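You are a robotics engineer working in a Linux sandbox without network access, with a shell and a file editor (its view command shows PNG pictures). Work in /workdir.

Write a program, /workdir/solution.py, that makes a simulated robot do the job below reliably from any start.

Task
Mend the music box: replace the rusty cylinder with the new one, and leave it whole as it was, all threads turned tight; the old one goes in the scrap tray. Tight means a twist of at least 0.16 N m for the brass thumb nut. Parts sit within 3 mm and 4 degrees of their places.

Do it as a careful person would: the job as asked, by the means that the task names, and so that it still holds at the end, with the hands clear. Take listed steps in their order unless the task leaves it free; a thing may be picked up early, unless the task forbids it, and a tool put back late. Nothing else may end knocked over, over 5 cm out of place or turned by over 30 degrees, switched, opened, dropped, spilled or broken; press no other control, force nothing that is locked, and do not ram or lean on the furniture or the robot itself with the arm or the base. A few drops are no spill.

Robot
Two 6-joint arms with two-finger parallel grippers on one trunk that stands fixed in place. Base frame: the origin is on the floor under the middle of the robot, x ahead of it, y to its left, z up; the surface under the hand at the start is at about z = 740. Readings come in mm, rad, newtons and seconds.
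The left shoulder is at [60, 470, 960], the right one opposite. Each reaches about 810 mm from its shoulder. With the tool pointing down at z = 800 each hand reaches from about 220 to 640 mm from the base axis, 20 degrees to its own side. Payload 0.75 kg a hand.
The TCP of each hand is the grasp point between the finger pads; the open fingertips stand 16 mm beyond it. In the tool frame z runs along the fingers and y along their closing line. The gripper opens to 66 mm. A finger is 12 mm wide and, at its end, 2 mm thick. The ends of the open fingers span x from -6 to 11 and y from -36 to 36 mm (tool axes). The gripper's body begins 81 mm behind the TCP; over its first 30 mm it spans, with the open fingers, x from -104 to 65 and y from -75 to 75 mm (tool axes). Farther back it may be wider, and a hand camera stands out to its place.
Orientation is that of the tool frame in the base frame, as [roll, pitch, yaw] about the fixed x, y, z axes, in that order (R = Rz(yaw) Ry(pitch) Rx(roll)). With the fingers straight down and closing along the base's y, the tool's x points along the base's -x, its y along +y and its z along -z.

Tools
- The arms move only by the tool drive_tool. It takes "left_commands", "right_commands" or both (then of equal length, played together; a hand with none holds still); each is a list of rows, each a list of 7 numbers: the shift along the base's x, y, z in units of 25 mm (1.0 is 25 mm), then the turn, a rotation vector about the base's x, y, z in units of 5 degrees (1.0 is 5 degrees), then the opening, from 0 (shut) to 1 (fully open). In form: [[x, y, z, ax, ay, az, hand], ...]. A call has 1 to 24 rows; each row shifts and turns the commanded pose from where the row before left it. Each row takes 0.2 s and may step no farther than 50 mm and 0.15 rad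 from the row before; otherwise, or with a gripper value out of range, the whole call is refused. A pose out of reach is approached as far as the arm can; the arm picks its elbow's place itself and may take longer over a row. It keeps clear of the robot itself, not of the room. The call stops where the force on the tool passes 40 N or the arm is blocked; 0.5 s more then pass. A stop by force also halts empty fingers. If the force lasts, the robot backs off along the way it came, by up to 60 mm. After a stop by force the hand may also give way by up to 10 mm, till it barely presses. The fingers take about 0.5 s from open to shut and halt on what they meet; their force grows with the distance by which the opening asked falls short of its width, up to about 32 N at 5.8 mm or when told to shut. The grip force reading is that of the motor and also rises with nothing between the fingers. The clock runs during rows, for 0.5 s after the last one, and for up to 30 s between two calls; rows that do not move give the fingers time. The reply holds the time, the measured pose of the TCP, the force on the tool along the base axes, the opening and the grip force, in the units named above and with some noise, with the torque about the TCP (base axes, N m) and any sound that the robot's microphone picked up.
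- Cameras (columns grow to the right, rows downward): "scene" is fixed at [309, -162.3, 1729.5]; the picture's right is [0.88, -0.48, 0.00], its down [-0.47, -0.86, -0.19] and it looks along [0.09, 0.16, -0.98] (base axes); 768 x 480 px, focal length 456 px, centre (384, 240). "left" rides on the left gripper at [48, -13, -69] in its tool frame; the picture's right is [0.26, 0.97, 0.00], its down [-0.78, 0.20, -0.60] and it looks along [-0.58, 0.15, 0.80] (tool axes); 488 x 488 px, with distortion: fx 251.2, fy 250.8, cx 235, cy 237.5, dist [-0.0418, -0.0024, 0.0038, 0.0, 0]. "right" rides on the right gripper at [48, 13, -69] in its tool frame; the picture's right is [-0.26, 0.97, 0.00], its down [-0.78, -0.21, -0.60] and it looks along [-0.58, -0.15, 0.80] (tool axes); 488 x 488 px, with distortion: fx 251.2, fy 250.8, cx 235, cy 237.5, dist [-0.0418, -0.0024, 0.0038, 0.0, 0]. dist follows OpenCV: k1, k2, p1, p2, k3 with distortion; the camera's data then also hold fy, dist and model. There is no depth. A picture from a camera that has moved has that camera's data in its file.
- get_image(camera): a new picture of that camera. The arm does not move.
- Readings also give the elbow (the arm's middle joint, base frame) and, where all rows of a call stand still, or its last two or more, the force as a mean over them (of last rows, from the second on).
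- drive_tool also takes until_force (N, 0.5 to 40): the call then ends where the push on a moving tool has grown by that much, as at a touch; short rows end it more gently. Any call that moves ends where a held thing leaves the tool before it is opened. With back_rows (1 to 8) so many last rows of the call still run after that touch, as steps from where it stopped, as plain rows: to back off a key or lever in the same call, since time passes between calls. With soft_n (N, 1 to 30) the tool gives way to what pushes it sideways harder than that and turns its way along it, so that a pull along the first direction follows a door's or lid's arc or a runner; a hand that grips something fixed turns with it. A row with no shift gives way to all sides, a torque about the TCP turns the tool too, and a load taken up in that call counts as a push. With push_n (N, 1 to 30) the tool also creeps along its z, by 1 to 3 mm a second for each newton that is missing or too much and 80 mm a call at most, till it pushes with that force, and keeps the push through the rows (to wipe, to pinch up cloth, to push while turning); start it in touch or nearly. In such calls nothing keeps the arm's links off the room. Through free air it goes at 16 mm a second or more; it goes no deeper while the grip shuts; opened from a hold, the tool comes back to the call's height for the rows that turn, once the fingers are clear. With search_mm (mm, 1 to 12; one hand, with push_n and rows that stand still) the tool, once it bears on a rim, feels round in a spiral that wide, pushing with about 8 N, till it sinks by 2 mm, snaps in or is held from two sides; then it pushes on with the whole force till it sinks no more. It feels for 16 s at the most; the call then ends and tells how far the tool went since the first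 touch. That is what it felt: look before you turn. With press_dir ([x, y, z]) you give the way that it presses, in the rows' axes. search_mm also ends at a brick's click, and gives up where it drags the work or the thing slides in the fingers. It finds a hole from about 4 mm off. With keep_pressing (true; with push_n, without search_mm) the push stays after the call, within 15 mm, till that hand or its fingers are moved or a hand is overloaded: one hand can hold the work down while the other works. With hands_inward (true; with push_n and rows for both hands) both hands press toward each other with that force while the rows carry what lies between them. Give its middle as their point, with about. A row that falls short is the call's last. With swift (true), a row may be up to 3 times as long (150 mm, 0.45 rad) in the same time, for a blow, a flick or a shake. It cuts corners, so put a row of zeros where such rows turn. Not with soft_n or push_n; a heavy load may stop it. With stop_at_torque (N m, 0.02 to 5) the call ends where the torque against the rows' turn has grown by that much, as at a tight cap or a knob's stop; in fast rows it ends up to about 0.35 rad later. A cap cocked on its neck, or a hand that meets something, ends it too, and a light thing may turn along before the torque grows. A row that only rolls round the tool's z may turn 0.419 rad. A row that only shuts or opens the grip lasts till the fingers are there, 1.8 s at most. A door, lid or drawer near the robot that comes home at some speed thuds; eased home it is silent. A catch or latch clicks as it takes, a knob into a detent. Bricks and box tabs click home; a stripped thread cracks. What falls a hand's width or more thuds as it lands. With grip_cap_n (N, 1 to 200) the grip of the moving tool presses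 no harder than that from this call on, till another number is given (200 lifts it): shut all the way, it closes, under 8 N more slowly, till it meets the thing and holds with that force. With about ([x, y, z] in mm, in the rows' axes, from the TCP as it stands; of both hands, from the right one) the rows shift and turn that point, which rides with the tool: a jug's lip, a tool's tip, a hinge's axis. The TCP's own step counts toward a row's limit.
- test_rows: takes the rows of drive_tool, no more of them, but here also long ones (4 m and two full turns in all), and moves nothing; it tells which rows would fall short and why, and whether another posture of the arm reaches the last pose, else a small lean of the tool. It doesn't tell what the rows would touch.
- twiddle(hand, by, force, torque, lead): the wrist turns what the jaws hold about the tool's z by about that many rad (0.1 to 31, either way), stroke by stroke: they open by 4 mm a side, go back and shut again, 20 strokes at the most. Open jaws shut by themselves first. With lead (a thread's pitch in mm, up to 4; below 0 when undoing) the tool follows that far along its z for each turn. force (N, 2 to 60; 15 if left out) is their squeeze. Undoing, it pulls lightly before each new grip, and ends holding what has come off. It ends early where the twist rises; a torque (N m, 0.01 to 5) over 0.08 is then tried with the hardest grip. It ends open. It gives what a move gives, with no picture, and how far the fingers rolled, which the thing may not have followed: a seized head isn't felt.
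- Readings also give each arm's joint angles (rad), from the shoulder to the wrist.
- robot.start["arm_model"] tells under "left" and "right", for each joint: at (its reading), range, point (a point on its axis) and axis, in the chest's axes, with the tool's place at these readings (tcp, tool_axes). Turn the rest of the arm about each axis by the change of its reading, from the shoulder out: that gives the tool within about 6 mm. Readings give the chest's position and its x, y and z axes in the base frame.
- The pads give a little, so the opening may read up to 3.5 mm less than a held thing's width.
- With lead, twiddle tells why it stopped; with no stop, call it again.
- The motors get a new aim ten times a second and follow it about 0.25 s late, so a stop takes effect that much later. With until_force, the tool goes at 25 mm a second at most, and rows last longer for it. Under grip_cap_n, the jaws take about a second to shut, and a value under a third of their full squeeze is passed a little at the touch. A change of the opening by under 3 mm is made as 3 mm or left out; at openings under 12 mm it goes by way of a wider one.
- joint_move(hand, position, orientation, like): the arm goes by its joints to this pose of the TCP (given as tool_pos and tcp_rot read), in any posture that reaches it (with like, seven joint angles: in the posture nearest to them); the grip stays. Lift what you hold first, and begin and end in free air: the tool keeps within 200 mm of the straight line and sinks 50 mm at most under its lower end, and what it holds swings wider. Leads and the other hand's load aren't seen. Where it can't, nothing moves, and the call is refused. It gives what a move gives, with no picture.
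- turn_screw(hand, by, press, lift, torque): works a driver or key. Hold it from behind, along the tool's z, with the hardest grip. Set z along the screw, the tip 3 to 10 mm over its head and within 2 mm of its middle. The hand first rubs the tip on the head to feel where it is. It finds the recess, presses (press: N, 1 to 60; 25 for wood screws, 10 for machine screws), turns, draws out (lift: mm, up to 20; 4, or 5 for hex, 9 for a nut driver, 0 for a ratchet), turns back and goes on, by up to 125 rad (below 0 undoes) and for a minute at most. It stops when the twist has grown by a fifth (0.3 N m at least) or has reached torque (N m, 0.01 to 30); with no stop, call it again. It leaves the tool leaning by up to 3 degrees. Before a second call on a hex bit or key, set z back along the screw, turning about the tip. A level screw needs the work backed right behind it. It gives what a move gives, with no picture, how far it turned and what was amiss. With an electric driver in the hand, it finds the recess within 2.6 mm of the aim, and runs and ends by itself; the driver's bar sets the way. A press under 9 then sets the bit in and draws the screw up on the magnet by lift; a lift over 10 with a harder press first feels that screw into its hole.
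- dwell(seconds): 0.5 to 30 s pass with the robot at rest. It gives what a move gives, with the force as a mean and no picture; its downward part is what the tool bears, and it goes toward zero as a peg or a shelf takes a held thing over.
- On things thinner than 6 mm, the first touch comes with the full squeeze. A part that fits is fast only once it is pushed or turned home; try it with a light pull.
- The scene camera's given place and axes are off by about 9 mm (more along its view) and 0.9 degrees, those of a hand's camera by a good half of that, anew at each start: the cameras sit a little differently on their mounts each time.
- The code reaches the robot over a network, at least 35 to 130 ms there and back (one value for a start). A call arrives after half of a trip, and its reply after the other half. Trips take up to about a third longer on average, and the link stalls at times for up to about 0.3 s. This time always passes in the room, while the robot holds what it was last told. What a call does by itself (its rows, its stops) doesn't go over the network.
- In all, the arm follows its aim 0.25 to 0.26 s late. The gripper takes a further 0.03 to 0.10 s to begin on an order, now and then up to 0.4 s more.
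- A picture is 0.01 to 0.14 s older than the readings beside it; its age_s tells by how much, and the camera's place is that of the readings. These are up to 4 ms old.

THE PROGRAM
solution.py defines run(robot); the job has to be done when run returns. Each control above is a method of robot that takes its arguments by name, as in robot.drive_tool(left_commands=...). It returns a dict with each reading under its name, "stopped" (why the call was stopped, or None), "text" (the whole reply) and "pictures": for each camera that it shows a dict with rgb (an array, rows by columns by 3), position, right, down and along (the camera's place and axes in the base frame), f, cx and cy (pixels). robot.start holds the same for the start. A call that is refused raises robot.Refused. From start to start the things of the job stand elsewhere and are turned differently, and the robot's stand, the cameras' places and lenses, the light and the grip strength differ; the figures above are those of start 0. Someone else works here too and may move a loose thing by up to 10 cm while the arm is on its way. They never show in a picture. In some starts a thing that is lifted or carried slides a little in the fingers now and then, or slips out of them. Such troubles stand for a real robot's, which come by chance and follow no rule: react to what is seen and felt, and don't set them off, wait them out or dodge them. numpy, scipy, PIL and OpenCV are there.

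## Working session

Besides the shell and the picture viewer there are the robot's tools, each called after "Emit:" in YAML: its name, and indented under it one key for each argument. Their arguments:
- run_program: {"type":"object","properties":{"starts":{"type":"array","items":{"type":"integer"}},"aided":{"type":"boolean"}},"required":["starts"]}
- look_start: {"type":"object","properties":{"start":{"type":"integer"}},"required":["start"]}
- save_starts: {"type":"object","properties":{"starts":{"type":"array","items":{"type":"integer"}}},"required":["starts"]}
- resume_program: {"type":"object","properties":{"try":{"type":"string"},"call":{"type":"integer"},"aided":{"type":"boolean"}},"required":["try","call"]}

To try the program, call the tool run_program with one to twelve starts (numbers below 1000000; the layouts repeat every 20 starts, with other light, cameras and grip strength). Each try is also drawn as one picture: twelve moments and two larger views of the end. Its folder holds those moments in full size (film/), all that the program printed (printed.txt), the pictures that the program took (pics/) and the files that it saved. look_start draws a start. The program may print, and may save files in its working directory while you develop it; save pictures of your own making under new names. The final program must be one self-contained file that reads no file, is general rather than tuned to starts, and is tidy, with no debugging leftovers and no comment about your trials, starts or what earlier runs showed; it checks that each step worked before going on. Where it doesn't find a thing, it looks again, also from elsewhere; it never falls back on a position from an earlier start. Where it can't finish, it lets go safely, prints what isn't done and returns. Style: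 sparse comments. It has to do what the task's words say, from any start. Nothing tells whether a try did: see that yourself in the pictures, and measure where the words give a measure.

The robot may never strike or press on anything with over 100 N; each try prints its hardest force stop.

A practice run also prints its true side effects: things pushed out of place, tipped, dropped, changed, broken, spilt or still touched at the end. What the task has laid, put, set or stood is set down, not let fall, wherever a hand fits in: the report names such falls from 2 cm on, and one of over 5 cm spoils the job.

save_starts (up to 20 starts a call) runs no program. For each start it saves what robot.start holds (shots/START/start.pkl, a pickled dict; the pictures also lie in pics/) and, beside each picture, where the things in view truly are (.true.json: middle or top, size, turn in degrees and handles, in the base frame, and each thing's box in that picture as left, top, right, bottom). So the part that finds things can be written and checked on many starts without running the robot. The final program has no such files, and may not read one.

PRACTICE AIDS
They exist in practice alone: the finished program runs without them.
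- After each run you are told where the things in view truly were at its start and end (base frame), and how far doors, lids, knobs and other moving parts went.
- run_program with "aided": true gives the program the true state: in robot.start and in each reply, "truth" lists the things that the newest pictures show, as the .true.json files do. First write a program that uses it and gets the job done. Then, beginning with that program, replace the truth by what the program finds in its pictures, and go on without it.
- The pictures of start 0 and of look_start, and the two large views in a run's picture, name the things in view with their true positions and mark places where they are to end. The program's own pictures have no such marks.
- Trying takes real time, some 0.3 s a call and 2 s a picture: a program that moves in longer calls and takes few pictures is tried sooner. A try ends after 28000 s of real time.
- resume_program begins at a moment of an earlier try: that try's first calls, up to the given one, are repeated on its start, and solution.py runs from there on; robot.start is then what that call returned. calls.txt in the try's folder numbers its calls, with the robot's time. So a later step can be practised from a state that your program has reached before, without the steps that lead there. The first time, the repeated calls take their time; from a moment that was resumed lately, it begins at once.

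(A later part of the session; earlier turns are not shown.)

```bash
cd /workdir && cat src/c_sight.py src/d_parts.py
```

```text
class Shape:
    """A part in its own axes: convex solids that hide things, and the edges it is known by."""

    def __init__(self):
        self.solids, self.points, self.tangents, self.flanks = [], [], [], []
        self.skin = np.zeros((0, 3))

    def solid(self, corners):
        hull = ConvexHull(corners)
        self.solids.append(np.unique(hull.equations.round(6), axis=0))
        pairs = {tuple(sorted(pair)) for face in hull.simplices for pair in itertools.combinations(face, 2)}
        skin = np.vstack([self.skin] + [np.linspace(a, b, int(np.linalg.norm(b - a) / 5) + 2)
                                        for a, b in hull.points[np.array(sorted(pairs))]])
        self.skin = skin[np.unique(np.round(skin / 2.5), axis=0, return_index=True)[1]]
        return self

    def box(self, xs, ys, zs):
        return self.solid(list(itertools.product(xs, ys, zs)))

    def line(self, a, b, gap=2.0):
        a, b = np.array(a, float), np.array(b, float)
        n = max(int(np.linalg.norm(b - a) / gap), 2)
        self.points += list(a + (b - a) * ((np.arange(n) + 0.5) / n)[:, None])
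        self.tangents += [unit(b - a)] * n
        return self

    def frame(self, xs, ys, z, cut=0.5, gap=2.0):
        for x in xs:
            self.line((x, ys[0] + cut, z), (x, ys[1] - cut, z), gap)
        for y in ys:
            self.line((xs[0] + cut, y, z), (xs[1] - cut, y, z), gap)
        return self

    def block(self, xs, ys, zs, gap=2.0, foot=False):
        self.box(xs, ys, zs).frame(xs, ys, zs[1], gap=gap)
        for x, y in itertools.product(xs, ys):
            self.line((x, y, zs[0] + 0.5), (x, y, zs[1] - 0.5), gap)
        return self.frame(xs, ys, zs[0], gap=gap) if foot else self

    def ring(self, centre, radius, axis=2, gap=1.5):
        out = spokes(axis, max(int(2 * np.pi * radius / gap), 12))
        self.points += list(centre + radius * out)
        self.tangents += list(np.cross(np.eye(3)[axis], out))
        return self

    def drum(self, a, b, radius, ends=(0, 1), gap=1.5):
        a, b = np.array(a, float), np.array(b, float)
        axis = np.abs(b - a).argmax()
        self.solid(np.vstack([a + radius * spokes(axis, 16), b + radius * spokes(axis, 16)]))
        self.flanks.append((a, b, radius, gap))
        for end in ends:
            self.ring((a, b)[end], radius, axis, gap)
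        return self

    def edges(self, eye):
        """Edge points and their directions, as seen from eye."""
        flanks = Shape()
        for a, b, radius, gap in self.flanks:
            axis = unit(b - a)
            out = eye - a - axis * ((eye - a) @ axis)
            k = radius / max(np.linalg.norm(out), 1e-6)
            for side in (1, -1) if k < 0.9 else ():
                d = radius * (k * unit(out) + side * np.sqrt(1 - k * k) * np.cross(axis, unit(out)))
                flanks.line(a + d, b + d, gap)
        return np.array(self.points + flanks.points), np.array(self.tangents + flanks.tangents)

    def hides(self, points, eye, margin=-0.25):
        hidden = np.zeros(len(points), bool)
        for faces in self.solids:
            start = points @ faces[:, :3].T + faces[:, 3] - margin
            rate = (eye - points) @ faces[:, :3].T
            t = -start / np.where(np.abs(rate) < 1e-9, 1e-9, rate)
            hidden |= np.where(rate <= -1e-9, t, 0).max(1) < np.minimum(np.where(rate > -1e-9, t, 1).min(1), 1)
        return hidden

    def distance(self, points):
        """At most the distance from each point to the shape; below zero inside it."""
        starts = np.cumsum([0] + [len(faces) for faces in self.solids[:-1]])
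        faces = np.vstack(self.solids)
        return np.maximum.reduceat(points @ faces[:, :3].T + faces[:, 3], starts, axis=1).min(1)


def clearance(movers, things, enough=40.0):
    """The least gap between two lists of (shape, pose), up to enough."""
    least = enough
    for pair in itertools.product(movers, things):
        for (a, at), (b, where) in (pair, pair[::-1]):
            points = (where.inv() * at)(a.skin)
            points = points[np.all((points > b.skin.min(0) - enough) & (points < b.skin.max(0) + enough), axis=1)]
            if len(points):
                least = min(least, b.distance(points).min())
    return least


def headroom(movers):
    """How far the lowest point of a list of (shape, pose) is above what lies under it, board or table."""
    points = np.vstack([pose(shape.skin) for shape, pose in movers])
    return (points[:, 2] - np.where(off_mat(points) > 5, TABLE_Z, MAT_Z)).min()


def spokes(axis, n):
    a = 2 * np.pi * np.arange(n) / n
    return np.roll(np.c_[np.zeros(n), np.cos(a), np.sin(a)], axis, 1)


@functools.lru_cache(None)
def hand_shape(opening, whole=True):
    shape = Shape()
    for corners in finger_corners(opening):
        shape.solid(corners)
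    if whole:
        shape.box((-104, 65), (-75, 75), (-81, -180)).box((25, 75), (-38, 38), (-52, -81))
    return shape


class Sighting:
    """The visible edges of a part in one view, with the picture's contrast across each."""

    def __init__(self, view, shape, pose, others, reach):
        eye = view.pose.p
        points, tangents = shape.edges(pose.inv()(eye))
        world = pose(points)
        uv = view.project(world)
        keep = view.contains(uv, 4) & (unit(world - eye) @ view.pose.R[:, 2] > 0.45)
        keep[keep] = ~shape.hides(points[keep], pose.inv()(eye))
        fingers = (hand_shape(round(view.opening), False), view.tool, 0.3)
        for other, where, margin in [(s, p, -0.25) for s, p in others] + [fingers]:
            keep[keep] = ~other.hides(where.inv()(world[keep]), where.inv()(eye), margin)
        self.view, self.points, self.uv = view, points[keep], uv[keep]
        along = view.project(pose(self.points + 0.1 * tangents[keep])) - self.uv
        self.normals = unit(along[:, ::-1] * [-1, 1])
        self.steps = np.arange(-reach, reach + 0.01, 0.5)
        self.contrast = np.zeros((len(self.points), len(self.steps)))
        if len(self.points):
            across = self.uv[:, None] + np.arange(-reach - 1.5, reach + 1.51, 0.5)[:, None] * self.normals[:, None]
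            profile = sum(view.sample(across + k * unit(along)[:, None]) for k in (-1.5, 0, 1.5)) / 3
            step = (profile[:, 6:] + profile[:, 5:-1] + profile[:, 4:-2]
                    - profile[:, :-6] - profile[:, 1:-5] - profile[:, 2:-4]) / 3
            across = across[:, 3:-3]
            self.contrast = np.linalg.norm(step, axis=2) / view.sample(across, view.light) * view.contains(across, 1)

    def offsets(self, pose):
        return ((self.view.project(pose(self.points)) - self.uv) * self.normals).sum(1)

    def slopes(self, pose):
        at = self.offsets(pose)
        return np.stack([(self.offsets(pose.moved(d * 1e-3)) - at) * 1e3 for d in np.eye(6)], 1)

    def peaks(self):
        c = self.contrast
        left, mid, right = c[:, :-2], c[:, 1:-1], c[:, 2:]
        is_peak = (mid > left) & (mid >= right) & (mid > 0.06)
        where = self.steps[1:-1] + 0.25 * (left - right) / np.minimum(left - 2 * mid + right, -1e-6)
        return where, is_peak * mid / (mid + 0.15)


class Fit:
    """A part's pose as matched to its edges in some views, with how well it matches."""

    def __init__(self, views, shape, guess, spread, others=(), frame=None):
        """spread: how far the guess may be off along and about the axes of frame (by default its own)."""
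        frame, spread = frame or guess, np.array(spread, float)
        basis = np.kron(np.eye(2), frame.R)
        basis[:3, 3:] = np.cross(frame.R.T, guess.p - frame.p).T
        basis = (basis * spread)[:, spread > 0]
        self.pose, self.share, self.count = guess, 0.0, 0
        x = self.search(views, shape, others, basis)
        for widths in ((2.0, 1.5, 1.2), (1.0, 0.8, 0.8)):
            self.pose = guess.moved(basis @ x)
            seen = [Sighting(view, shape, self.pose, others, 4) for view in views]
            where, strength = [np.vstack(a) for a in zip(*[s.peaks() for s in seen])]
            J, x0 = np.vstack([s.slopes(self.pose) for s in seen]) @ basis, x.copy()
            for width in np.repeat(widths, 3):
                e = where - (J @ (x - x0))[:, None]
                w = strength * np.exp(-0.5 * (e / width) ** 2)
                w /= w.sum(1, keepdims=True) + 0.25
                info = J.T @ (J * w.sum(1)[:, None]) + np.eye(len(x))
                x = x + np.linalg.solve(info, J.T @ (w * e).sum(1) - x)
        self.pose = guess.moved(basis @ x)
        self.hits = (strength * np.exp(-0.5 * (e / 0.8) ** 2)).max(1, initial=0)
        self.count, self.share = len(e), self.hits.sum() / max(len(e), 10)
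        self.guess, self.basis, self.spread, self.x, self.info = guess, basis, spread, x, info

    def temper(self, drift):
        """Weighs the match against a guess that is good to drift, unless the part has plainly moved."""
        prior = np.diag((np.array(drift)[self.spread > 0] / self.spread[self.spread > 0]) ** 2)
        surprise = np.linalg.solve(prior + 25 * np.linalg.inv(self.info), self.x)
        self.chi = self.x @ surprise
        if self.x @ surprise < 12:
            self.pose = self.guess.moved(self.basis @ prior @ surprise)
        return self

    def search(self, views, shape, others, basis):
        """Tries poses all over the spread, closing in on the best."""
        seen = [Sighting(view, shape, self.pose, others, 1) for view in views]
        J = np.vstack([s.slopes(self.pose) for s in seen]) @ basis
        n = basis.shape[1]
        if len(J) < 10:
            return np.zeros(n)
        reach = int(np.clip(1.5 * np.linalg.norm(J, axis=1).max(), 4, 60))
        contrast = np.vstack([Sighting(view, shape, self.pose, others, reach).contrast for view in views])
        every = max(len(J) // 250, 1)
        contrast, J = (contrast / (contrast + 0.2))[::every].astype(np.float32), J[::every]
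        rng, rows = np.random.default_rng(0), np.arange(len(J))
        xs = np.vstack([np.zeros(n), rng.uniform(-1.2, 1.2, (1500, n))])
        for size in (0.25, 0.12, 0.06, 0.03, 0):
            blurred = cv2.GaussianBlur(contrast, (0, 0), max(size * reach / 2, 1.0), sigmaY=0.01)
            index = np.clip(np.round(2 * (xs @ J.T + reach)).astype(int), 0, 4 * reach)
            score = blurred[rows, index].mean(1) - 0.01 * (xs ** 2).sum(1)
            best = xs[np.argsort(-score)[:20]]
            xs = np.vstack([best, (best + size * rng.normal(size=(30, 20, n)) * 0.7).reshape(-1, n)])
        return best[0]


def edge_map(views, xs, ys, z, others):
    """Seen from above at one level: how strong an edge is for each of eight directions."""
    X, Y = np.meshgrid(xs, ys, indexing='ij')
    points = np.dstack([X, Y, np.full_like(X, z)])
    total, weight = np.zeros((8,) + X.shape, np.float32), np.zeros(X.shape, np.float32)
    for view in views:
        uv = view.project(points)
        rays = unit(points - view.pose.p)
        seen = view.sees(uv) & (rays @ view.pose.R[:, 2] > 0.45) & (rays[..., 2] < -0.4)
        for other, where in others:
            if where(other.skin)[:, 2].max() > z:
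                seen[seen] = ~other.hides(where.inv()(points[seen]), where.inv()(view.pose.p), 1.0)
        image, light = view.sample(uv), view.sample(uv, view.light)
        bare = cv2.erode(is_blue(image).astype(np.uint8), np.ones((3, 3), np.uint8)) > 0
        gx, gy = cv2.Sobel(image, -1, 0, 1) / 4, cv2.Sobel(image, -1, 1, 0) / 4
        r = np.array([np.linalg.norm(gx * np.cos(a) + gy * np.sin(a), axis=2) for a in np.arange(8) * np.pi / 8])
        r = np.maximum(r - 1.5 * np.roll(r, 4, 0), 0) / light * ~bare
        total += np.array([cv2.dilate(m, np.ones((2, 2), np.uint8)) for m in r / (r + 0.12)]) * seen
        weight += seen
    return np.array([cv2.GaussianBlur(m, (0, 0), 0.8) for m in (total + 0.001) / (weight + 0.01)])


def scan(views, shape, rest, low, high, period, others, count):
    """Likely poses, between two corners on the mat, of a part that lies like rest but for its place and yaw."""
    cell = 2.0
    eye = rest.inv()(rest.p + 1e4 * UP)
    points, tangents = shape.edges(eye)
    up = rest.R.T @ UP
    keep = (np.abs(tangents @ up) < 0.5) & ~shape.hides(points, eye) & (shape.distance(points + 3 * up) > 0.3)
    every = max(keep.sum() // 90, 1)
    points, tangents = rest(points[keep][::every]), tangents[keep][::every] @ rest.R.T
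    pad = int(np.linalg.norm(points[:, :2], axis=1).max() / cell) + 2
    xs, ys = [np.arange(a - pad * cell, b + pad * cell, cell) for a, b in zip(low, high)]
    levels = np.round((points[:, 2] - rest.p[2]) / 4)
    maps = {k: edge_map(views, xs, ys, points[levels == k, 2].mean(), others) for k in set(levels)}
    nx, ny = len(xs) - 2 * pad, len(ys) - 2 * pad
    yaws = np.linspace(0, period, max(int(period * pad / 2.5), 1), endpoint=False)
    scores = np.zeros((len(yaws), nx, ny), np.float32)
    for score, yaw in zip(scores, yaws):
        index = pad + np.round(points @ rot(yaw * UP).T / cell).astype(int)
        bins = np.round((np.arctan2(tangents[:, 1], tangents[:, 0]) + yaw) * 8 / np.pi + 4).astype(int) % 8
        for (i, j, _), k, direction in zip(index, levels, bins):
            score += maps[k][direction, i:i + nx, j:j + ny]
    poses = []
    for _ in range(count):
        k, i, j = np.unravel_index(scores.argmax(), scores.shape)
        poses.append(flat(xs[i + pad], ys[j + pad], 0, yaws[k]) * rest)
        near = np.abs(wrap(yaws - yaws[k], period)) < max(0.3, 8 / pad)
        scores[near, max(i - 5, 0):i + 6, max(j - 5, 0):j + 6] = 0
    return poses
def case_shape():
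    s = Shape().block((-118.5, 118.5), (-59.6, 59.6), (0, 37.5), 5).block((-112, 112), (-51.8, 51.8), (39, 45.2), 4)
    s.block((-33, 43), (-44, -2), (67.3, 69.3), 3).block((-33, 43), (-44, -24), (45, 67.3), 3)
    s.drum((-66, -28, 45), (-66, -28, 62), 16, gap=2.5).box((118, 143), (-20, 20), (2, 38))
    for k in (-1, 0, 1):
        s.ring(np.array([5.1 + 27 * k, -34, 69.8]), 3.4)
    for k in (-1, 1):
        s.block(sorted((47 * k, 93.7 * k)), (0.3, 23.7), (45, 72), 3, foot=True)
        s.drum((82 * k, 12, 72), (82 * k, 12, 84), 3, (), 1.0)
    return s


def cover_shape():
    s = Shape().block((-119.1, 119.1), (-59.1, 59.1), (0, 70), 4, foot=True)
    s.solids.clear()
    for k in (-1, 1):
        s.box(sorted((113 * k, 119.1 * k)), (-59.1, 59.1), (0, 70))
        s.box((-119.1, 119.1), sorted((53 * k, 59.1 * k)), (0, 70))
        s.box(sorted((104 * k, 119.1 * k)), (-59.1, 59.1), (65, 70))
        s.box((-119.1, 119.1), sorted((44 * k, 59.1 * k)), (65, 70))
        s.frame(sorted((16 * k, 104 * k)), (-44, 44), 70, cut=7, gap=3)
    return s.box((-16, 16), (-59.1, 59.1), (65, 70)).drum((0, 0, 84), (0, 0, 91.5), 10, (1,), 1.0)


def bridge_shape():
    s = Shape().block((-53, 53), (-5.7, 5.7), (15.3, 23.5), foot=True)
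    for k in (-1, 1):
        s.block(sorted((47.1 * k, 93.9 * k)), (-11.8, 11.8), (0.2, 4.6), foot=True)
        s.block(sorted((47.5 * k, 53 * k)), (-5.7, 5.7), (4.6, 23.5))
        s.ring(np.array([82 * k, 0, 4.8]), 3.5, gap=1.0)
    return s


def nut_shape():
    s = Shape().drum((0, 0, 15.8), (0, 0, 26), 13.0, (0,), 1.0).drum((0, 0, 0), (0, 0, 15.8), 7.35, (0,), 1.0)
    s.solid(np.vstack([12.25 * spokes(2, 16) + 26.9 * UP, 20 * UP]))
    return s.ring(26.9 * UP, 12.25, gap=1.0).ring(26.9 * UP, 3.1, gap=0.6)


def cylinder_shape():
    s = Shape().drum((-33.2, 0, 0), (43.2, 0, 0), 12.9).drum((-45, 0, 0), (-39.8, 0, 0), 15.7)
    return s.drum((-58.5, 0, 0), (58.5, 0, 0), 3)


def tray_shape():
    s = Shape().box((-90, 90), (-50, 50), (0, 4)).frame((-94.5, 94.5), (-53.9, 53.9), 25, cut=14, gap=4)
    for out in spokes(2, 24):
        s.points.append(np.sign(out) * (80.5, 39.9, 0) + 14 * out + 25 * UP)
        s.tangents.append(np.cross(UP, out))
    for k in (-1, 1):
        s.box(sorted((92 * k, 94 * k)), (-54, 54), (0, 25)).box((-94, 94), sorted((52 * k, 54 * k)), (0, 25))
    return s


def fittings_shape():
    """The cradles and pegs that are fixed on the board."""
    s = Shape()
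    for x, y in itertools.product((-80, -20), (-177, -283)):
        s.box((x - 11.5, x + 11.5), (y - 5, y + 5), (MAT_Z, MAT_Z + 25))
    for y in (-45, 45):
        s.box((-94, -86), (y - 4, y + 4), (MAT_Z, MAT_Z + 9))
    return s


def tipped(shape, turn):
    """The pose in which a shape, turned like this, touches level ground about the origin."""
    skin = shape.skin @ rot(turn).T
    return Pose((*-(skin.min(0) + skin.max(0))[:2] / 2, -skin[:, 2].min()), rot(turn))


CASE, COVER, BRIDGE, NUT, CYLINDER = case_shape(), cover_shape(), bridge_shape(), nut_shape(), cylinder_shape()
TRAY, FITTINGS = tray_shape(), fittings_shape()
TRUNK = Shape().box((60, 185), (-640, 640), (740, 812))
BACKDROP = Shape().solid([(x, y, z) for x, z in ((190, 740), (325, 1040), (345, 740)) for y in (-270, 270)])
COVER_SEAT, BRIDGE_SEAT = Pose((0, 0, 39)), Pose((0, 12, 72))
CYLINDER_SEAT = Pose((0, 12, 68.3), rot([-0.56, 0, 0]))
NUT_SEATS = [Pose((-82, 12, 77)), Pose((82, 12, 77))]
CASE_LEVELS = (45.2, 71.0)
LYING = Pose((0, 0, 14.0), rot([0, 0.023, 0]))
NUT_RESTS = [tipped(NUT, (0, angle, 0)) for angle in (0, 1.231, np.pi / 2, np.pi)]
```

```bash
cd /workdir && cat src/e_bench.py
```

```text
# A way to hold a part: the tool's pose in the part's axes, the width held and the opening to go round it.
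Grip = collections.namedtuple('Grip', 'cost tool width opening')


class Part:
    """A loose thing. It lies by itself or rides with a carrier: a hand or another part."""

    def __init__(self, name, shape, period, seat=None, rests=(Pose(),), loose=(0, 1, 0)):
        """period: the yaw after which it looks the same; loose: how it can turn between the pads."""
        self.name, self.shape, self.period, self.seat, self.rests = name, shape, period, seat, rests
        self.loose = np.r_[1, 0, 1, loose]
        self.lever = np.abs(shape.skin[:, 0]).max()
        self.middle = (shape.skin[:, 2].min() + shape.skin[:, 2].max()) / 2 * UP
        self.carrier = self.local = self.grip = None
        self.lost, self.least_share = False, 0.33

    @property
    def pose(self):
        return self.carrier.pose * self.local if self.carrier else self.local

    @property
    def as_held(self):
        return self.grip._replace(cost=0, tool=self.local.inv())

    def set(self, pose, carrier=None):
        self.carrier, self.local = carrier, carrier.pose.inv() * pose if carrier else pose

    def spread(self, size, play=0.0):
        """Freedom to shift by size on its support, and by play off it."""
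        turns = np.array([play * (self.shape is not CYLINDER), play, size]) / max(self.lever, 25)
        return np.r_[size, size, play, turns]

    def apart(self, a, b):
        if not self.period:
            return np.linalg.norm(a([0 * UP, 2 * self.middle]) - b([0 * UP, 2 * self.middle]), axis=1).max()
        return np.linalg.norm(a(self.shape.skin) - b(self.shape.skin), axis=1).max()


def backed(pose, distance):
    return pose * Pose((0, 0, -distance))


class Bench:
    """What is known of the things on the board, and how the hands get about among them."""

    def __init__(self, robot):
        self.cell = Cell(robot)
        self.case = Part('case', CASE, 2 * np.pi)
        self.cover = Part('cover', COVER, np.pi, COVER_SEAT, loose=(1, 1, 1))
        self.bridge = Part('bridge', BRIDGE, np.pi, BRIDGE_SEAT)
        self.nuts = [Part('thumb nut', NUT, 0, seat, NUT_RESTS, (0, 0, 0)) for seat in NUT_SEATS]
        self.old, self.new = [Part(f'{age} cylinder', CYLINDER, 2 * np.pi, CYLINDER_SEAT, [LYING])
                              for age in ('rusty', 'new')]
        self.tray = Part('scrap tray', TRAY, np.pi)
        self.parts = [self.case, self.cover, self.bridge, *self.nuts, self.old, self.new, self.tray]
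        self.overviews, self.bad_spots, self.busy = [], [], None

    def others(self, *without):
        return [(p.shape, p.pose) for p in self.parts if p.local and not p.lost and p not in without]

    def things(self, *without):
        return [(FITTINGS, Pose()), (BACKDROP, Pose()), (TRUNK, self.cell.base)] + self.others(*without)

    def group(self, part):
        """The part with all that moves along with it."""
        root = self.case if part.carrier is self.case else part
        return [p for p in self.parts if root in (p, p.carrier)]

    def held(self, arm):
        return next((p for p in self.parts if p.carrier is arm), None)

    def nearest_arm(self, point):
        return min(self.cell.arms, key=lambda arm: np.linalg.norm(arm.foot - point[:2]))

    def fit(self, part, views, guess, spread, frame=None):
        along = [p for p in self.group(part) if p is not part and part in (self.case, self.cover)]
        things = [(p.shape, guess * part.pose.inv() * p.pose) for p in along] + self.others(part, *along)
        frame = frame or flat(*guess(part.middle), guess.yaw)
        return Fit(views, part.shape, guess, spread, things + [(FITTINGS, Pose())], frame)

    def guesses(self, part, views, centre, radius):
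        """Poses in which a part might lie near centre: on the board, on the case or in its seat."""
        others, box = self.others(*self.group(part)), (centre[:2] - radius, centre[:2] + radius)
        levels = [] if part is self.cover and not self.case.local else [0]
        guesses = []
        if part is self.cover:
            levels.append(COVER_SEAT.p[2])
        elif part.seat and self.case.local and CASE.distance(self.case.pose.inv()([centre]))[0] < radius + 30:
            levels += CASE_LEVELS
        for rest, level in itertools.product(part.rests, levels):
            period = part.period or (2 * np.pi if np.sin(rest.tilt) > 0.1 else 0.1)
            found = scan(views, part.shape, rest.raised(ground(centre) + level), *box, period, others,
                         6 if part.period else 3)
            found += [guess * flat(0, 0, 0, np.pi) for guess in found[:2] if part.period > np.pi]
            guesses += [guess.raised(ground(guess.p) - ground(centre)) for guess in found
                        if not level or not self.case.local or clearance([(part.shape, guess)], others) < 4]
        if part is self.new:
            guesses += [flat(x, -230, MAT_Z + 21, yaw) for x in (-80, -20) for yaw in (-np.pi / 2, np.pi / 2)]
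        if part.seat and self.case.local:
            guesses.append(self.case.pose * part.seat.raised(6.5 * (part in self.nuts)))
        return [guess for guess in guesses if clearance([(part.shape, guess)], others) > -7]

    def search(self, part, views, centre, radius):
        """Matches for a part near centre, the best first."""
        guesses = self.guesses(part, views, centre, radius) if views else []
        fits = [self.fit(part, views, guess, part.spread(5)) for guess in guesses]
        for shape, twin in self.others(part):
            fits = [f for f in fits if shape is not part.shape or np.linalg.norm(f.pose(part.middle) - twin(part.middle)) > 18]
        return sorted(fits, key=lambda f: -f.share * min(f.count / 100, 1))

    def accept(self, part, fit, least):
        if fit.share < least or fit.count < 40:
            return False
        pose = fit.pose
        if part.local and part.period == np.pi and abs(wrap(pose.yaw - part.pose.yaw)) > np.pi / 2:
            pose = pose * flat(0, 0, 0, np.pi)
        if part.carrier is self.case:
            under = pose * part.local.inv()
            self.case.set(flat(*under.p[:2], self.case.pose.p[2], under.yaw))
        part.set(pose, part.carrier)
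        part.lost = False
        return True

    def look_at(self, arm, point, distance, turn=0.0, slant=-0.2):
        """Takes a picture in which the point lies clear of the fingers."""
        held = self.held(arm)
        movers = [(hand_shape(round(FULL_OPEN)), Pose())] + ([(held.shape, held.local)] if held else [])
        leans = sorted(np.arange(-0.2, 0.7, 0.16), key=lambda lean: abs(lean - slant))
        for more, swing, lean in itertools.product((0, 40, 80), (turn, turn / 2), leans):
            tool = hand_down((0, 0, 0), arm.bearing(point) + swing, lean)
            tool.p = point - (distance + more) * unit(tool.R @ (-0.25, 0, 1)) - tool(arm.mount().p)
            tool.p[2] = max(tool.p[2], 815 if self.case.local and not (held or self.cover.lost) else 905)
            if arm.stretch(tool) < 570 and arm.joints_for(tool) is not None and clearance(
                    [(shape, tool * at) for shape, at in movers], self.things(held)) > 18:
                arm.grip = 0.0 if held else 1.0
                self.travel(arm, tool)
                return [arm.look()]
        return []

    def examine(self, arm, part, point):
        """Looks at a place from above and from two sides. Gives the best match there, even askew, and the pictures."""
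        views = []
        for turn, slant in ((0, -0.2), (1.1, 0.28), (-1.1, 0.28)):
            views += self.look_at(arm, point, 130 + 0.6 * part.lever, turn, slant)
            fit = next(iter(self.search(part, views, point, 26)), None)
            if fit is None or fit.share < 0.27:
                return []
            point = fit.pose(part.middle)
        askew = self.fit(part, views, fit.pose, part.spread(6, 10))
        askew = self.fit(part, views, askew.pose, part.spread(3, 4))
        askew.share -= 0.07
        print('! examine %s %.2f %.2f' % (part.name, fit.share, askew.share), point, 'tilt %.0f' % np.degrees(fit.pose.tilt))
        return [(askew if askew.share > fit.share and fit.share < 0.45 else fit, views)]

    def find(self, arm, part, centre, radius, views=()):
        """Searches for a part from one place after another, asking less as it goes on. Gives close pictures of it."""
        views, tried, matches = list(views), [], []
        places = [(0, 0, 0), (40, -60, 0.6), (40, 60, -0.6), (-80, 0, 0), (0, -170, 0), (0, 170, 0), (110, 0, 0)]
        for n, (dx, dy, turn) in enumerate([(0, 0, None)] * bool(views) + places):
            if turn is not None:
                views = views[-1:] + self.look_at(arm, centre + (dx, dy, 0), 230 + 0.6 * part.lever, turn)
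            least = max((0.41 if part.period else 0.45) - 0.025 * n, 0.33)
            for fit in self.search(part, views, centre, radius + np.hypot(dx, dy))[:3]:
                point = fit.pose(part.middle)
                if fit.share > 0.3 and all(np.linalg.norm(point - other) > 20 for other in tried):
                    tried.append(point)
                    matches += self.examine(arm if self.held(arm) else self.handiest(point), part, point)
                for match, close in sorted(matches, key=lambda item: -item[0].share):
                    if self.accept(part, match, least):
                        return close
        raise Failed(f'the {part.name} is not to be found')

    def handiest(self, point):
        """The hand at work, unless the point lies too far from it."""
        if self.busy and np.linalg.norm(self.busy.foot - point[:2]) < 600:
            return self.busy
        return self.nearest_arm(point)

    def track(self, arm, part, size=4.0, view=None):
        """Looks at a resting part, or at the case it sits in. Tells how far it is from where it was thought to be."""
        part = part if part is self.cover else part.carrier or part
        view, before = view or arm.look(), part.pose
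        fit = self.fit(part, [view], before, part.spread(size)).temper(part.spread(0.4))
        if fit.share < 0.4:
            wide = self.fit(part, [view], before, part.spread(14))
            fit = wide if wide.share > fit.share + 0.06 else fit
        if self.accept(part, fit, part.least_share - 0.07 * (self.held(arm) is self.cover)):
            return part.apart(part.pose, before)
        self.find(arm, part, before(part.middle) * (1, 1, 0) + MAT_Z * UP, 120, [view])
        if part.apart(part.pose, fit.pose) < 2:
            part.least_share = max(fit.share - 0.05, 0.15)
        return np.inf

    def feel(self, arm):
        part = self.held(arm)
        if part and arm.opening < part.grip.width - 5:
            part.set(part.pose)
            part.lost = True
            raise Failed(f'the {part.name} has slipped from the fingers')

    def inspect(self, arm, view):
        """Finds how the held part sits in the fingers."""
        self.feel(arm)
        part = self.held(arm)
        fit = self.fit(part, [view], part.pose, part.loose * (2, 0, 3, 0.02, 0.05, 0.05), view.tool)
        fit.temper((0.6, 0, 0.6, 0.005, 0.008, 0.008))
        if fit.share < 0.45:
            wide = self.fit(part, [view], part.pose, part.loose * (8, 0, 8, 0.05, 0.3, 0.15), view.tool)
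            fit = wide if wide.share > fit.share + 0.05 else fit
        if fit.share > 0.25:
            part.set(fit.pose, arm)

    def route(self, arm, stops, q, movers):
        """The least gap on straight ways from joints q through these poses."""
        things, least = self.things(self.held(arm)), 40.0
        for stop in stops:
            a, goal = arm.true_chain(q)[0], arm.joints_for(stop)
            n = int(max(np.linalg.norm(stop.p - a.p) / 15, np.abs(goal - q).max() / 0.12)) + 2
            for t in np.linspace(0, 1, n):
                tool = Pose(a.p + t * (stop.p - a.p), arm.true_chain(q + t * (goal - q))[0].R)
                placed = [(shape, tool * at) for shape, at in movers]
                least = min(least, clearance(placed, things, 20), headroom(placed))
            q = goal
        return least

    def travel(self, arm, goal):
        """Goes to a pose by the lowest way that keeps the hand and its load clear of everything."""
        if arm.joints_for(goal) is None:
            raise Failed(f'the {arm.name} hand cannot reach its work')
        if self.busy not in (None, arm):
            self.retire(self.busy)
        part, start, self.busy = self.held(arm), arm.pose, arm
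        movers = [(hand_shape(round(max(arm.opening, arm.grip * FULL_OPEN))), Pose())]
        movers += [(part.shape, part.local)] if part else []
        stops = [goal]
        if self.route(arm, stops, arm.q, movers) < 12:
            for level in np.arange(max(start.p[2], goal.p[2]), 1050, 12):
                stops = [self.above(arm, start, level), self.above(arm, goal, level), goal]
                if self.route(arm, stops[1:2], arm.joints_for(stops[0]), movers) > 14:
                    break
        for stop in stops:
            if np.abs(stop.minus(arm.pose) / [3, 3, 3, 0.02, 0.02, 0.02]).max() > 1:
                stopped = arm.move(stop, step=20.0 if part else 30.0)
                self.feel(arm)
                if stopped:
                    raise Failed(f'the {arm.name} hand was stopped on its way')

    def above(self, arm, pose, level):
        """The pose lifted to a level, and drawn in as far as the arm's reach asks."""
        pose = pose.raised(level - pose.p[2])
        for _ in range(40):
            if arm.stretch(pose) < 594 and arm.joints_for(pose) is not None:
                return pose
            pose = pose.moved(np.r_[unit(arm.foot - pose.p[:2]) * (4 if arm.stretch(pose) > 400 else -4), 0])
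        raise Failed(f'the {arm.name} hand finds no way')

    def retire(self, arm):
        arm.grip = 1.0
        self.travel(arm, self.cell.base * hand_down((300, 330 if arm is self.cell.left else -330, 1000), 0))

    def effort(self, arm, part, pose, grip, room=0):
        """What speaks against a grip on a part at a pose: a stretched arm, or other things close to the hand."""
        tool = pose * grip.tool
        hand = [(hand_shape(round(grip.opening + room)), tool)]
        q = arm.joints_for(tool) if arm.stretch(tool.raised(50)) < 597 and headroom(hand) > 0.5 else None
        if q is None:
            return np.inf
        gap = min(clearance(hand, self.things(part), 8), headroom(hand))
        cramp = np.maximum(0.25 - np.minimum(q - arm.limits[:, 0], arm.limits[:, 1] - q), 0).sum()
        return (max(arm.stretch(tool) - 540, 0) / 25) ** 2 + max(6 - gap, 0) ** 2 / 6 + 14 * max(-gap, 0) + 10 * cramp

    def best_grip(self, arm, part, grips, poses, room=0):
        """The grip that costs least at all these poses of the part, with its cost."""
        least, best = np.inf, grips[0]
        for grip in sorted(grips, key=lambda grip: grip.cost):
            if grip.cost < least:
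                cost = grip.cost + sum(self.effort(arm, part, pose, grip, room) for pose in poses)
                least, best = min((least, best), (cost, grip), key=lambda item: item[0])
        return least, best

    def reach_for(self, arm, part, grips, then=()):
        """Puts the open fingers round a part, looking again on the way. then: poses it is to be brought to."""
        tilt, blocked = part.pose.tilt, 0
        for _ in range(6):
            cost, grip = self.best_grip(arm, part, grips, [part.pose, *then])
            if cost > 100 or blocked > 2 or abs(part.pose.tilt - tilt) > 0.25:
                break
            arm.grip, part.grip = 1.0, grip
            self.travel(arm, self.within_reach(arm, part.pose * grip.tool, 60))
            if self.track(arm, part) > 10:
                continue
            arm.grip = grip.opening / FULL_OPEN
            arm.move(backed(part.pose * grip.tool, 26), step=12.0)
            if self.track(arm, part, 2.0) > 5:
                continue
            if self.approach(arm, part.pose * grip.tool, 13.0 if self.effort(arm, part, part.pose, grip) < 5 else 24.0):
                return
            arm.move(backed(part.pose * grip.tool, 30), step=6.0)
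            alike = [g.width == grip.width and np.abs(g.tool.R - grip.tool.R).max() < 0.15 for g in grips]
            grips, blocked = [g._replace(cost=g.cost + 8 * same) for g, same in zip(grips, alike)], blocked + 1
        raise Failed(f'the {arm.name} hand does not get round the {part.name}')

    def within_reach(self, arm, tool, distance):
        return self.above(arm, backed(tool, distance), backed(tool, distance).p[2])

    def close(self, arm, part):
        arm.set_grip(0)
        if abs(arm.opening - part.grip.width) > 3:
            arm.rest()
        return abs(arm.opening - part.grip.width) < 3

    def back_off(self, arm, opening):
        arm.set_grip(opening)
        arm.move(self.within_reach(arm, arm.pose, 35), step=12.0)
        arm.grip = 1.0
        arm.move(self.within_reach(arm, arm.pose, 25))

    def let_go(self, arm, part, pose=None, carrier=None):
        part.set(pose or part.pose, carrier)
        self.back_off(arm, part.grip.opening)

    def pick(self, arm, part, grips, then=(), rise=25):
        for _ in range(4):
            self.reach_for(arm, part, grips, then)
            if self.close(arm, part):
                off = (arm.pose.inv() * part.pose * part.grip.tool).minus(Pose())
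                part.set(arm.pose * Pose().moved(off * part.loose) * part.grip.tool.inv(), arm)
                self.inspect(arm, arm.look())
                return self.lift(arm, rise)
            self.back_off(arm, max(part.grip.opening, arm.opening + 6))
        raise Failed(f'the fingers do not close on the {part.name}')

    def lift(self, arm, rise):
        start, part = arm.pose, self.held(arm)
        for height, step in ((min(rise, 16), 3.0), (rise, 12.0)):
            if start.p[2] + height > arm.pose.p[2] + 4:
                stopped = arm.move(self.above(arm, start, start.p[2] + height), step=step)
                self.feel(arm)
                if stopped:
                    arm.move(start, step=3.0)
                    self.let_go(arm, part)
                    raise Failed(f'the {part.name} does not come free')

    def creep(self, arm, goal, way=-UP, push=3.5, steered=1.0, beyond=4.0):
        """Goes on to a pose in short steps, till something holds the hand back by push. Tells how far is left."""
        friction, force, left = [0.0], 0.0, (goal.p - arm.pose.p) @ way
        for _ in range(60):
            if force > push or left < -beyond:
                break
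            e = goal.minus(arm.pose) - np.r_[left * way, 0, 0, 0]
            step = 0.6 * e * (np.abs(e) > [0.3, 0.3, 0.3, 0.009, 0.009, 0.003]) * (left > steered and force < 2.5)
            stopped = arm.nudge(step + np.r_[np.clip(left / 3, 1.2, 2.5) * way, 0, 0, 0])
            self.feel(arm)
            left, before = (goal.p - arm.pose.p) @ way, left
            if stopped:
                return left
            force = -arm.force @ way - max(np.median(friction[-5:]), 0)
            if before - left > 0.8 and force < push + 3:
                friction.append(-arm.force @ way)
                force = 0.0
        if force > 2:
            arm.nudge(np.r_[(1 - force) / 2.2 * way, 0, 0, 0])
        return left

    def approach(self, arm, goal, distance=9.0):
        """Brings the open fingers the last way to a pose; tells whether nothing was in their way."""
        return (arm.move(backed(goal, distance), step=4.0) is None
                and self.creep(arm, goal, goal.R[:, 2], 6.0, 0.0, -0.9) < 1.5)

    def bare(self, points):
        """Whether the first pictures show plain table at these points."""
        seen = plain = 0
        for view in self.overviews:
            uv = view.project(points)
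            colour, shown = view.sample(uv), view.sees(uv)
            seen += shown.sum()
            plain += (shown & (colour[:, 0] > 1.15 * colour[:, 2]) & (colour[:, 1] > colour[:, 2])).sum()
        return seen > len(points) / 2 and plain > 0.93 * seen

    def free_spot(self, part, near, turns, holds, keep_free=(), rest=None):
        """A roomy place near a point where the part can lie, and where each (arm, grips) can get at it."""
        things, skin = self.things(part) + self.bad_spots + list(keep_free), part.shape.skin
        rest = rest or part.rests[0]
        taken = np.vstack([pose(shape.skin) for shape, pose in things])
        taken = cKDTree(taken[taken[:, 2] < MAT_Z + rest(skin)[:, 2].max() + 12, :2])
        outline = skin[::len(skin) // 40]
        ranked = []
        for x, y, turn in itertools.product(range(-170, 171, 12), range(-400, 600, 12), turns):
            if all(230 < np.hypot(*(arm.foot - (x, y))) < 570 for arm, _ in holds):
                spot = flat(x, y, ground((x, y)), part.pose.yaw + turn) * rest
                out = off_mat(spot(outline))
                if out.max() < -10 or (part is self.cover and out.min() > 12):
                    room = min(taken.query(spot(outline)[:, :2], distance_upper_bound=40)[0].min(),
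                               np.abs(out).min() + 18)
                    cost = np.hypot(*(near[:2] - (x, y))) + 30 * abs(turn) + 0.3 * max(40 - room, 0) ** 2
                    ranked += [(cost, spot)] if room > 8 else []
        best = (np.inf, None)
        for cost, spot in sorted(ranked, key=lambda item: item[0]):
            if cost < best[0] and clearance([(part.shape, spot)], things) > 6 and (
                    off_mat(spot.p) < 0 or self.bare(spot(outline * (1.1, 1.1, 0)))):
                cost += 40 * sum(self.best_grip(arm, part, grips, [spot], 14)[0] for arm, grips in holds)
                best = min(best, (cost, spot), key=lambda item: item[0])
        if best[1] is None:
            raise Failed(f'there is no room to put the {part.name} down')
        return best[1]

    def put(self, arm, part, spot):
        """Sets the held part down, lets go and looks where it has come to rest."""
        self.travel(arm, spot.raised(25) * part.local.inv())
        self.inspect(arm, arm.look())
        arm.move(spot.raised(9) * part.local.inv(), step=4.0)
        if self.creep(arm, spot * part.local.inv()) > 6:
            self.bad_spots.append((part.shape, spot))
            self.lift(arm, 25)
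            raise Failed(f'something is in the way of the {part.name}')
        self.let_go(arm, part, spot.moved(part.pose.minus(spot) * (1, 1, 0, 0, 0, 1)))
        if spot.tilt < 0.05:
            self.track(arm, part)
        else:
            self.find(arm, part, spot.p, 60, [arm.look()])

    def seat(self, arm, part, entry, clear, rest=0.0, yaw=0.0):
        """Lowers the held part onto its seat in the case. It enters at height entry and comes to rest at rest."""
        def goal(height, trial=(0, 0, 0)):
            seat = flat(*trial[:2], height) * part.seat * flat(0, 0, 0, yaw + trial[2] / part.lever)
            return self.case.pose * seat * part.local.inv()

        def check(size):
            view = arm.look()
            self.inspect(arm, view)
            return self.track(arm, self.case, size, view) < 6

        for trial in 1.1 * np.vstack([np.zeros((2, 3)), np.kron(np.eye(3)[[1, 0, 2]], [[1], [-1]])]):
            if np.linalg.norm((goal(0).p - arm.pose.p)[:2]) > 8:
                self.travel(arm, goal(clear))
                if not check(4.0):
                    continue
            arm.move(goal(entry + 13, trial), step=5.0)
            if check(2.0):
                left = self.creep(arm, goal(rest, trial), push=7.0, steered=entry - rest + 0.6)
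                if left < 0.75 + (entry - rest) / 6:
                    return
                self.lift(arm, entry + 22 - rest - left)
        raise Failed(f'the {part.name} does not go into its place')

    def install(self, arm, part, entry, clear):
        """Seats the held part, lets go and looks whether it lies in its place."""
        self.seat(arm, part, entry, clear)
        self.let_go(arm, part, self.case.pose * part.seat, self.case)
        views, case = [arm.look()], self.case
        self.accept(case, self.fit(case, views, case.pose, case.spread(2)).temper(case.spread(0.4)), 0.36)
        fit = self.fit(part, views, part.pose, part.spread(3, 4)).temper(part.spread(0.5, 0.3))
        print('! installed', part.name, 'off %.1f share %.2f chi %.0f' % (part.apart(fit.pose, part.pose), fit.share, fit.chi))
        if fit.share < 0.3 or part.apart(fit.pose, part.pose) > 3.0:
            part.set(fit.pose)
            self.find(arm, part, part.pose.p, 40, views)
            if part.apart(part.pose, case.pose * part.seat) > 2.5:
                raise Failed(f'the {part.name} does not lie in its place')
            part.set(case.pose * part.seat, case)
```

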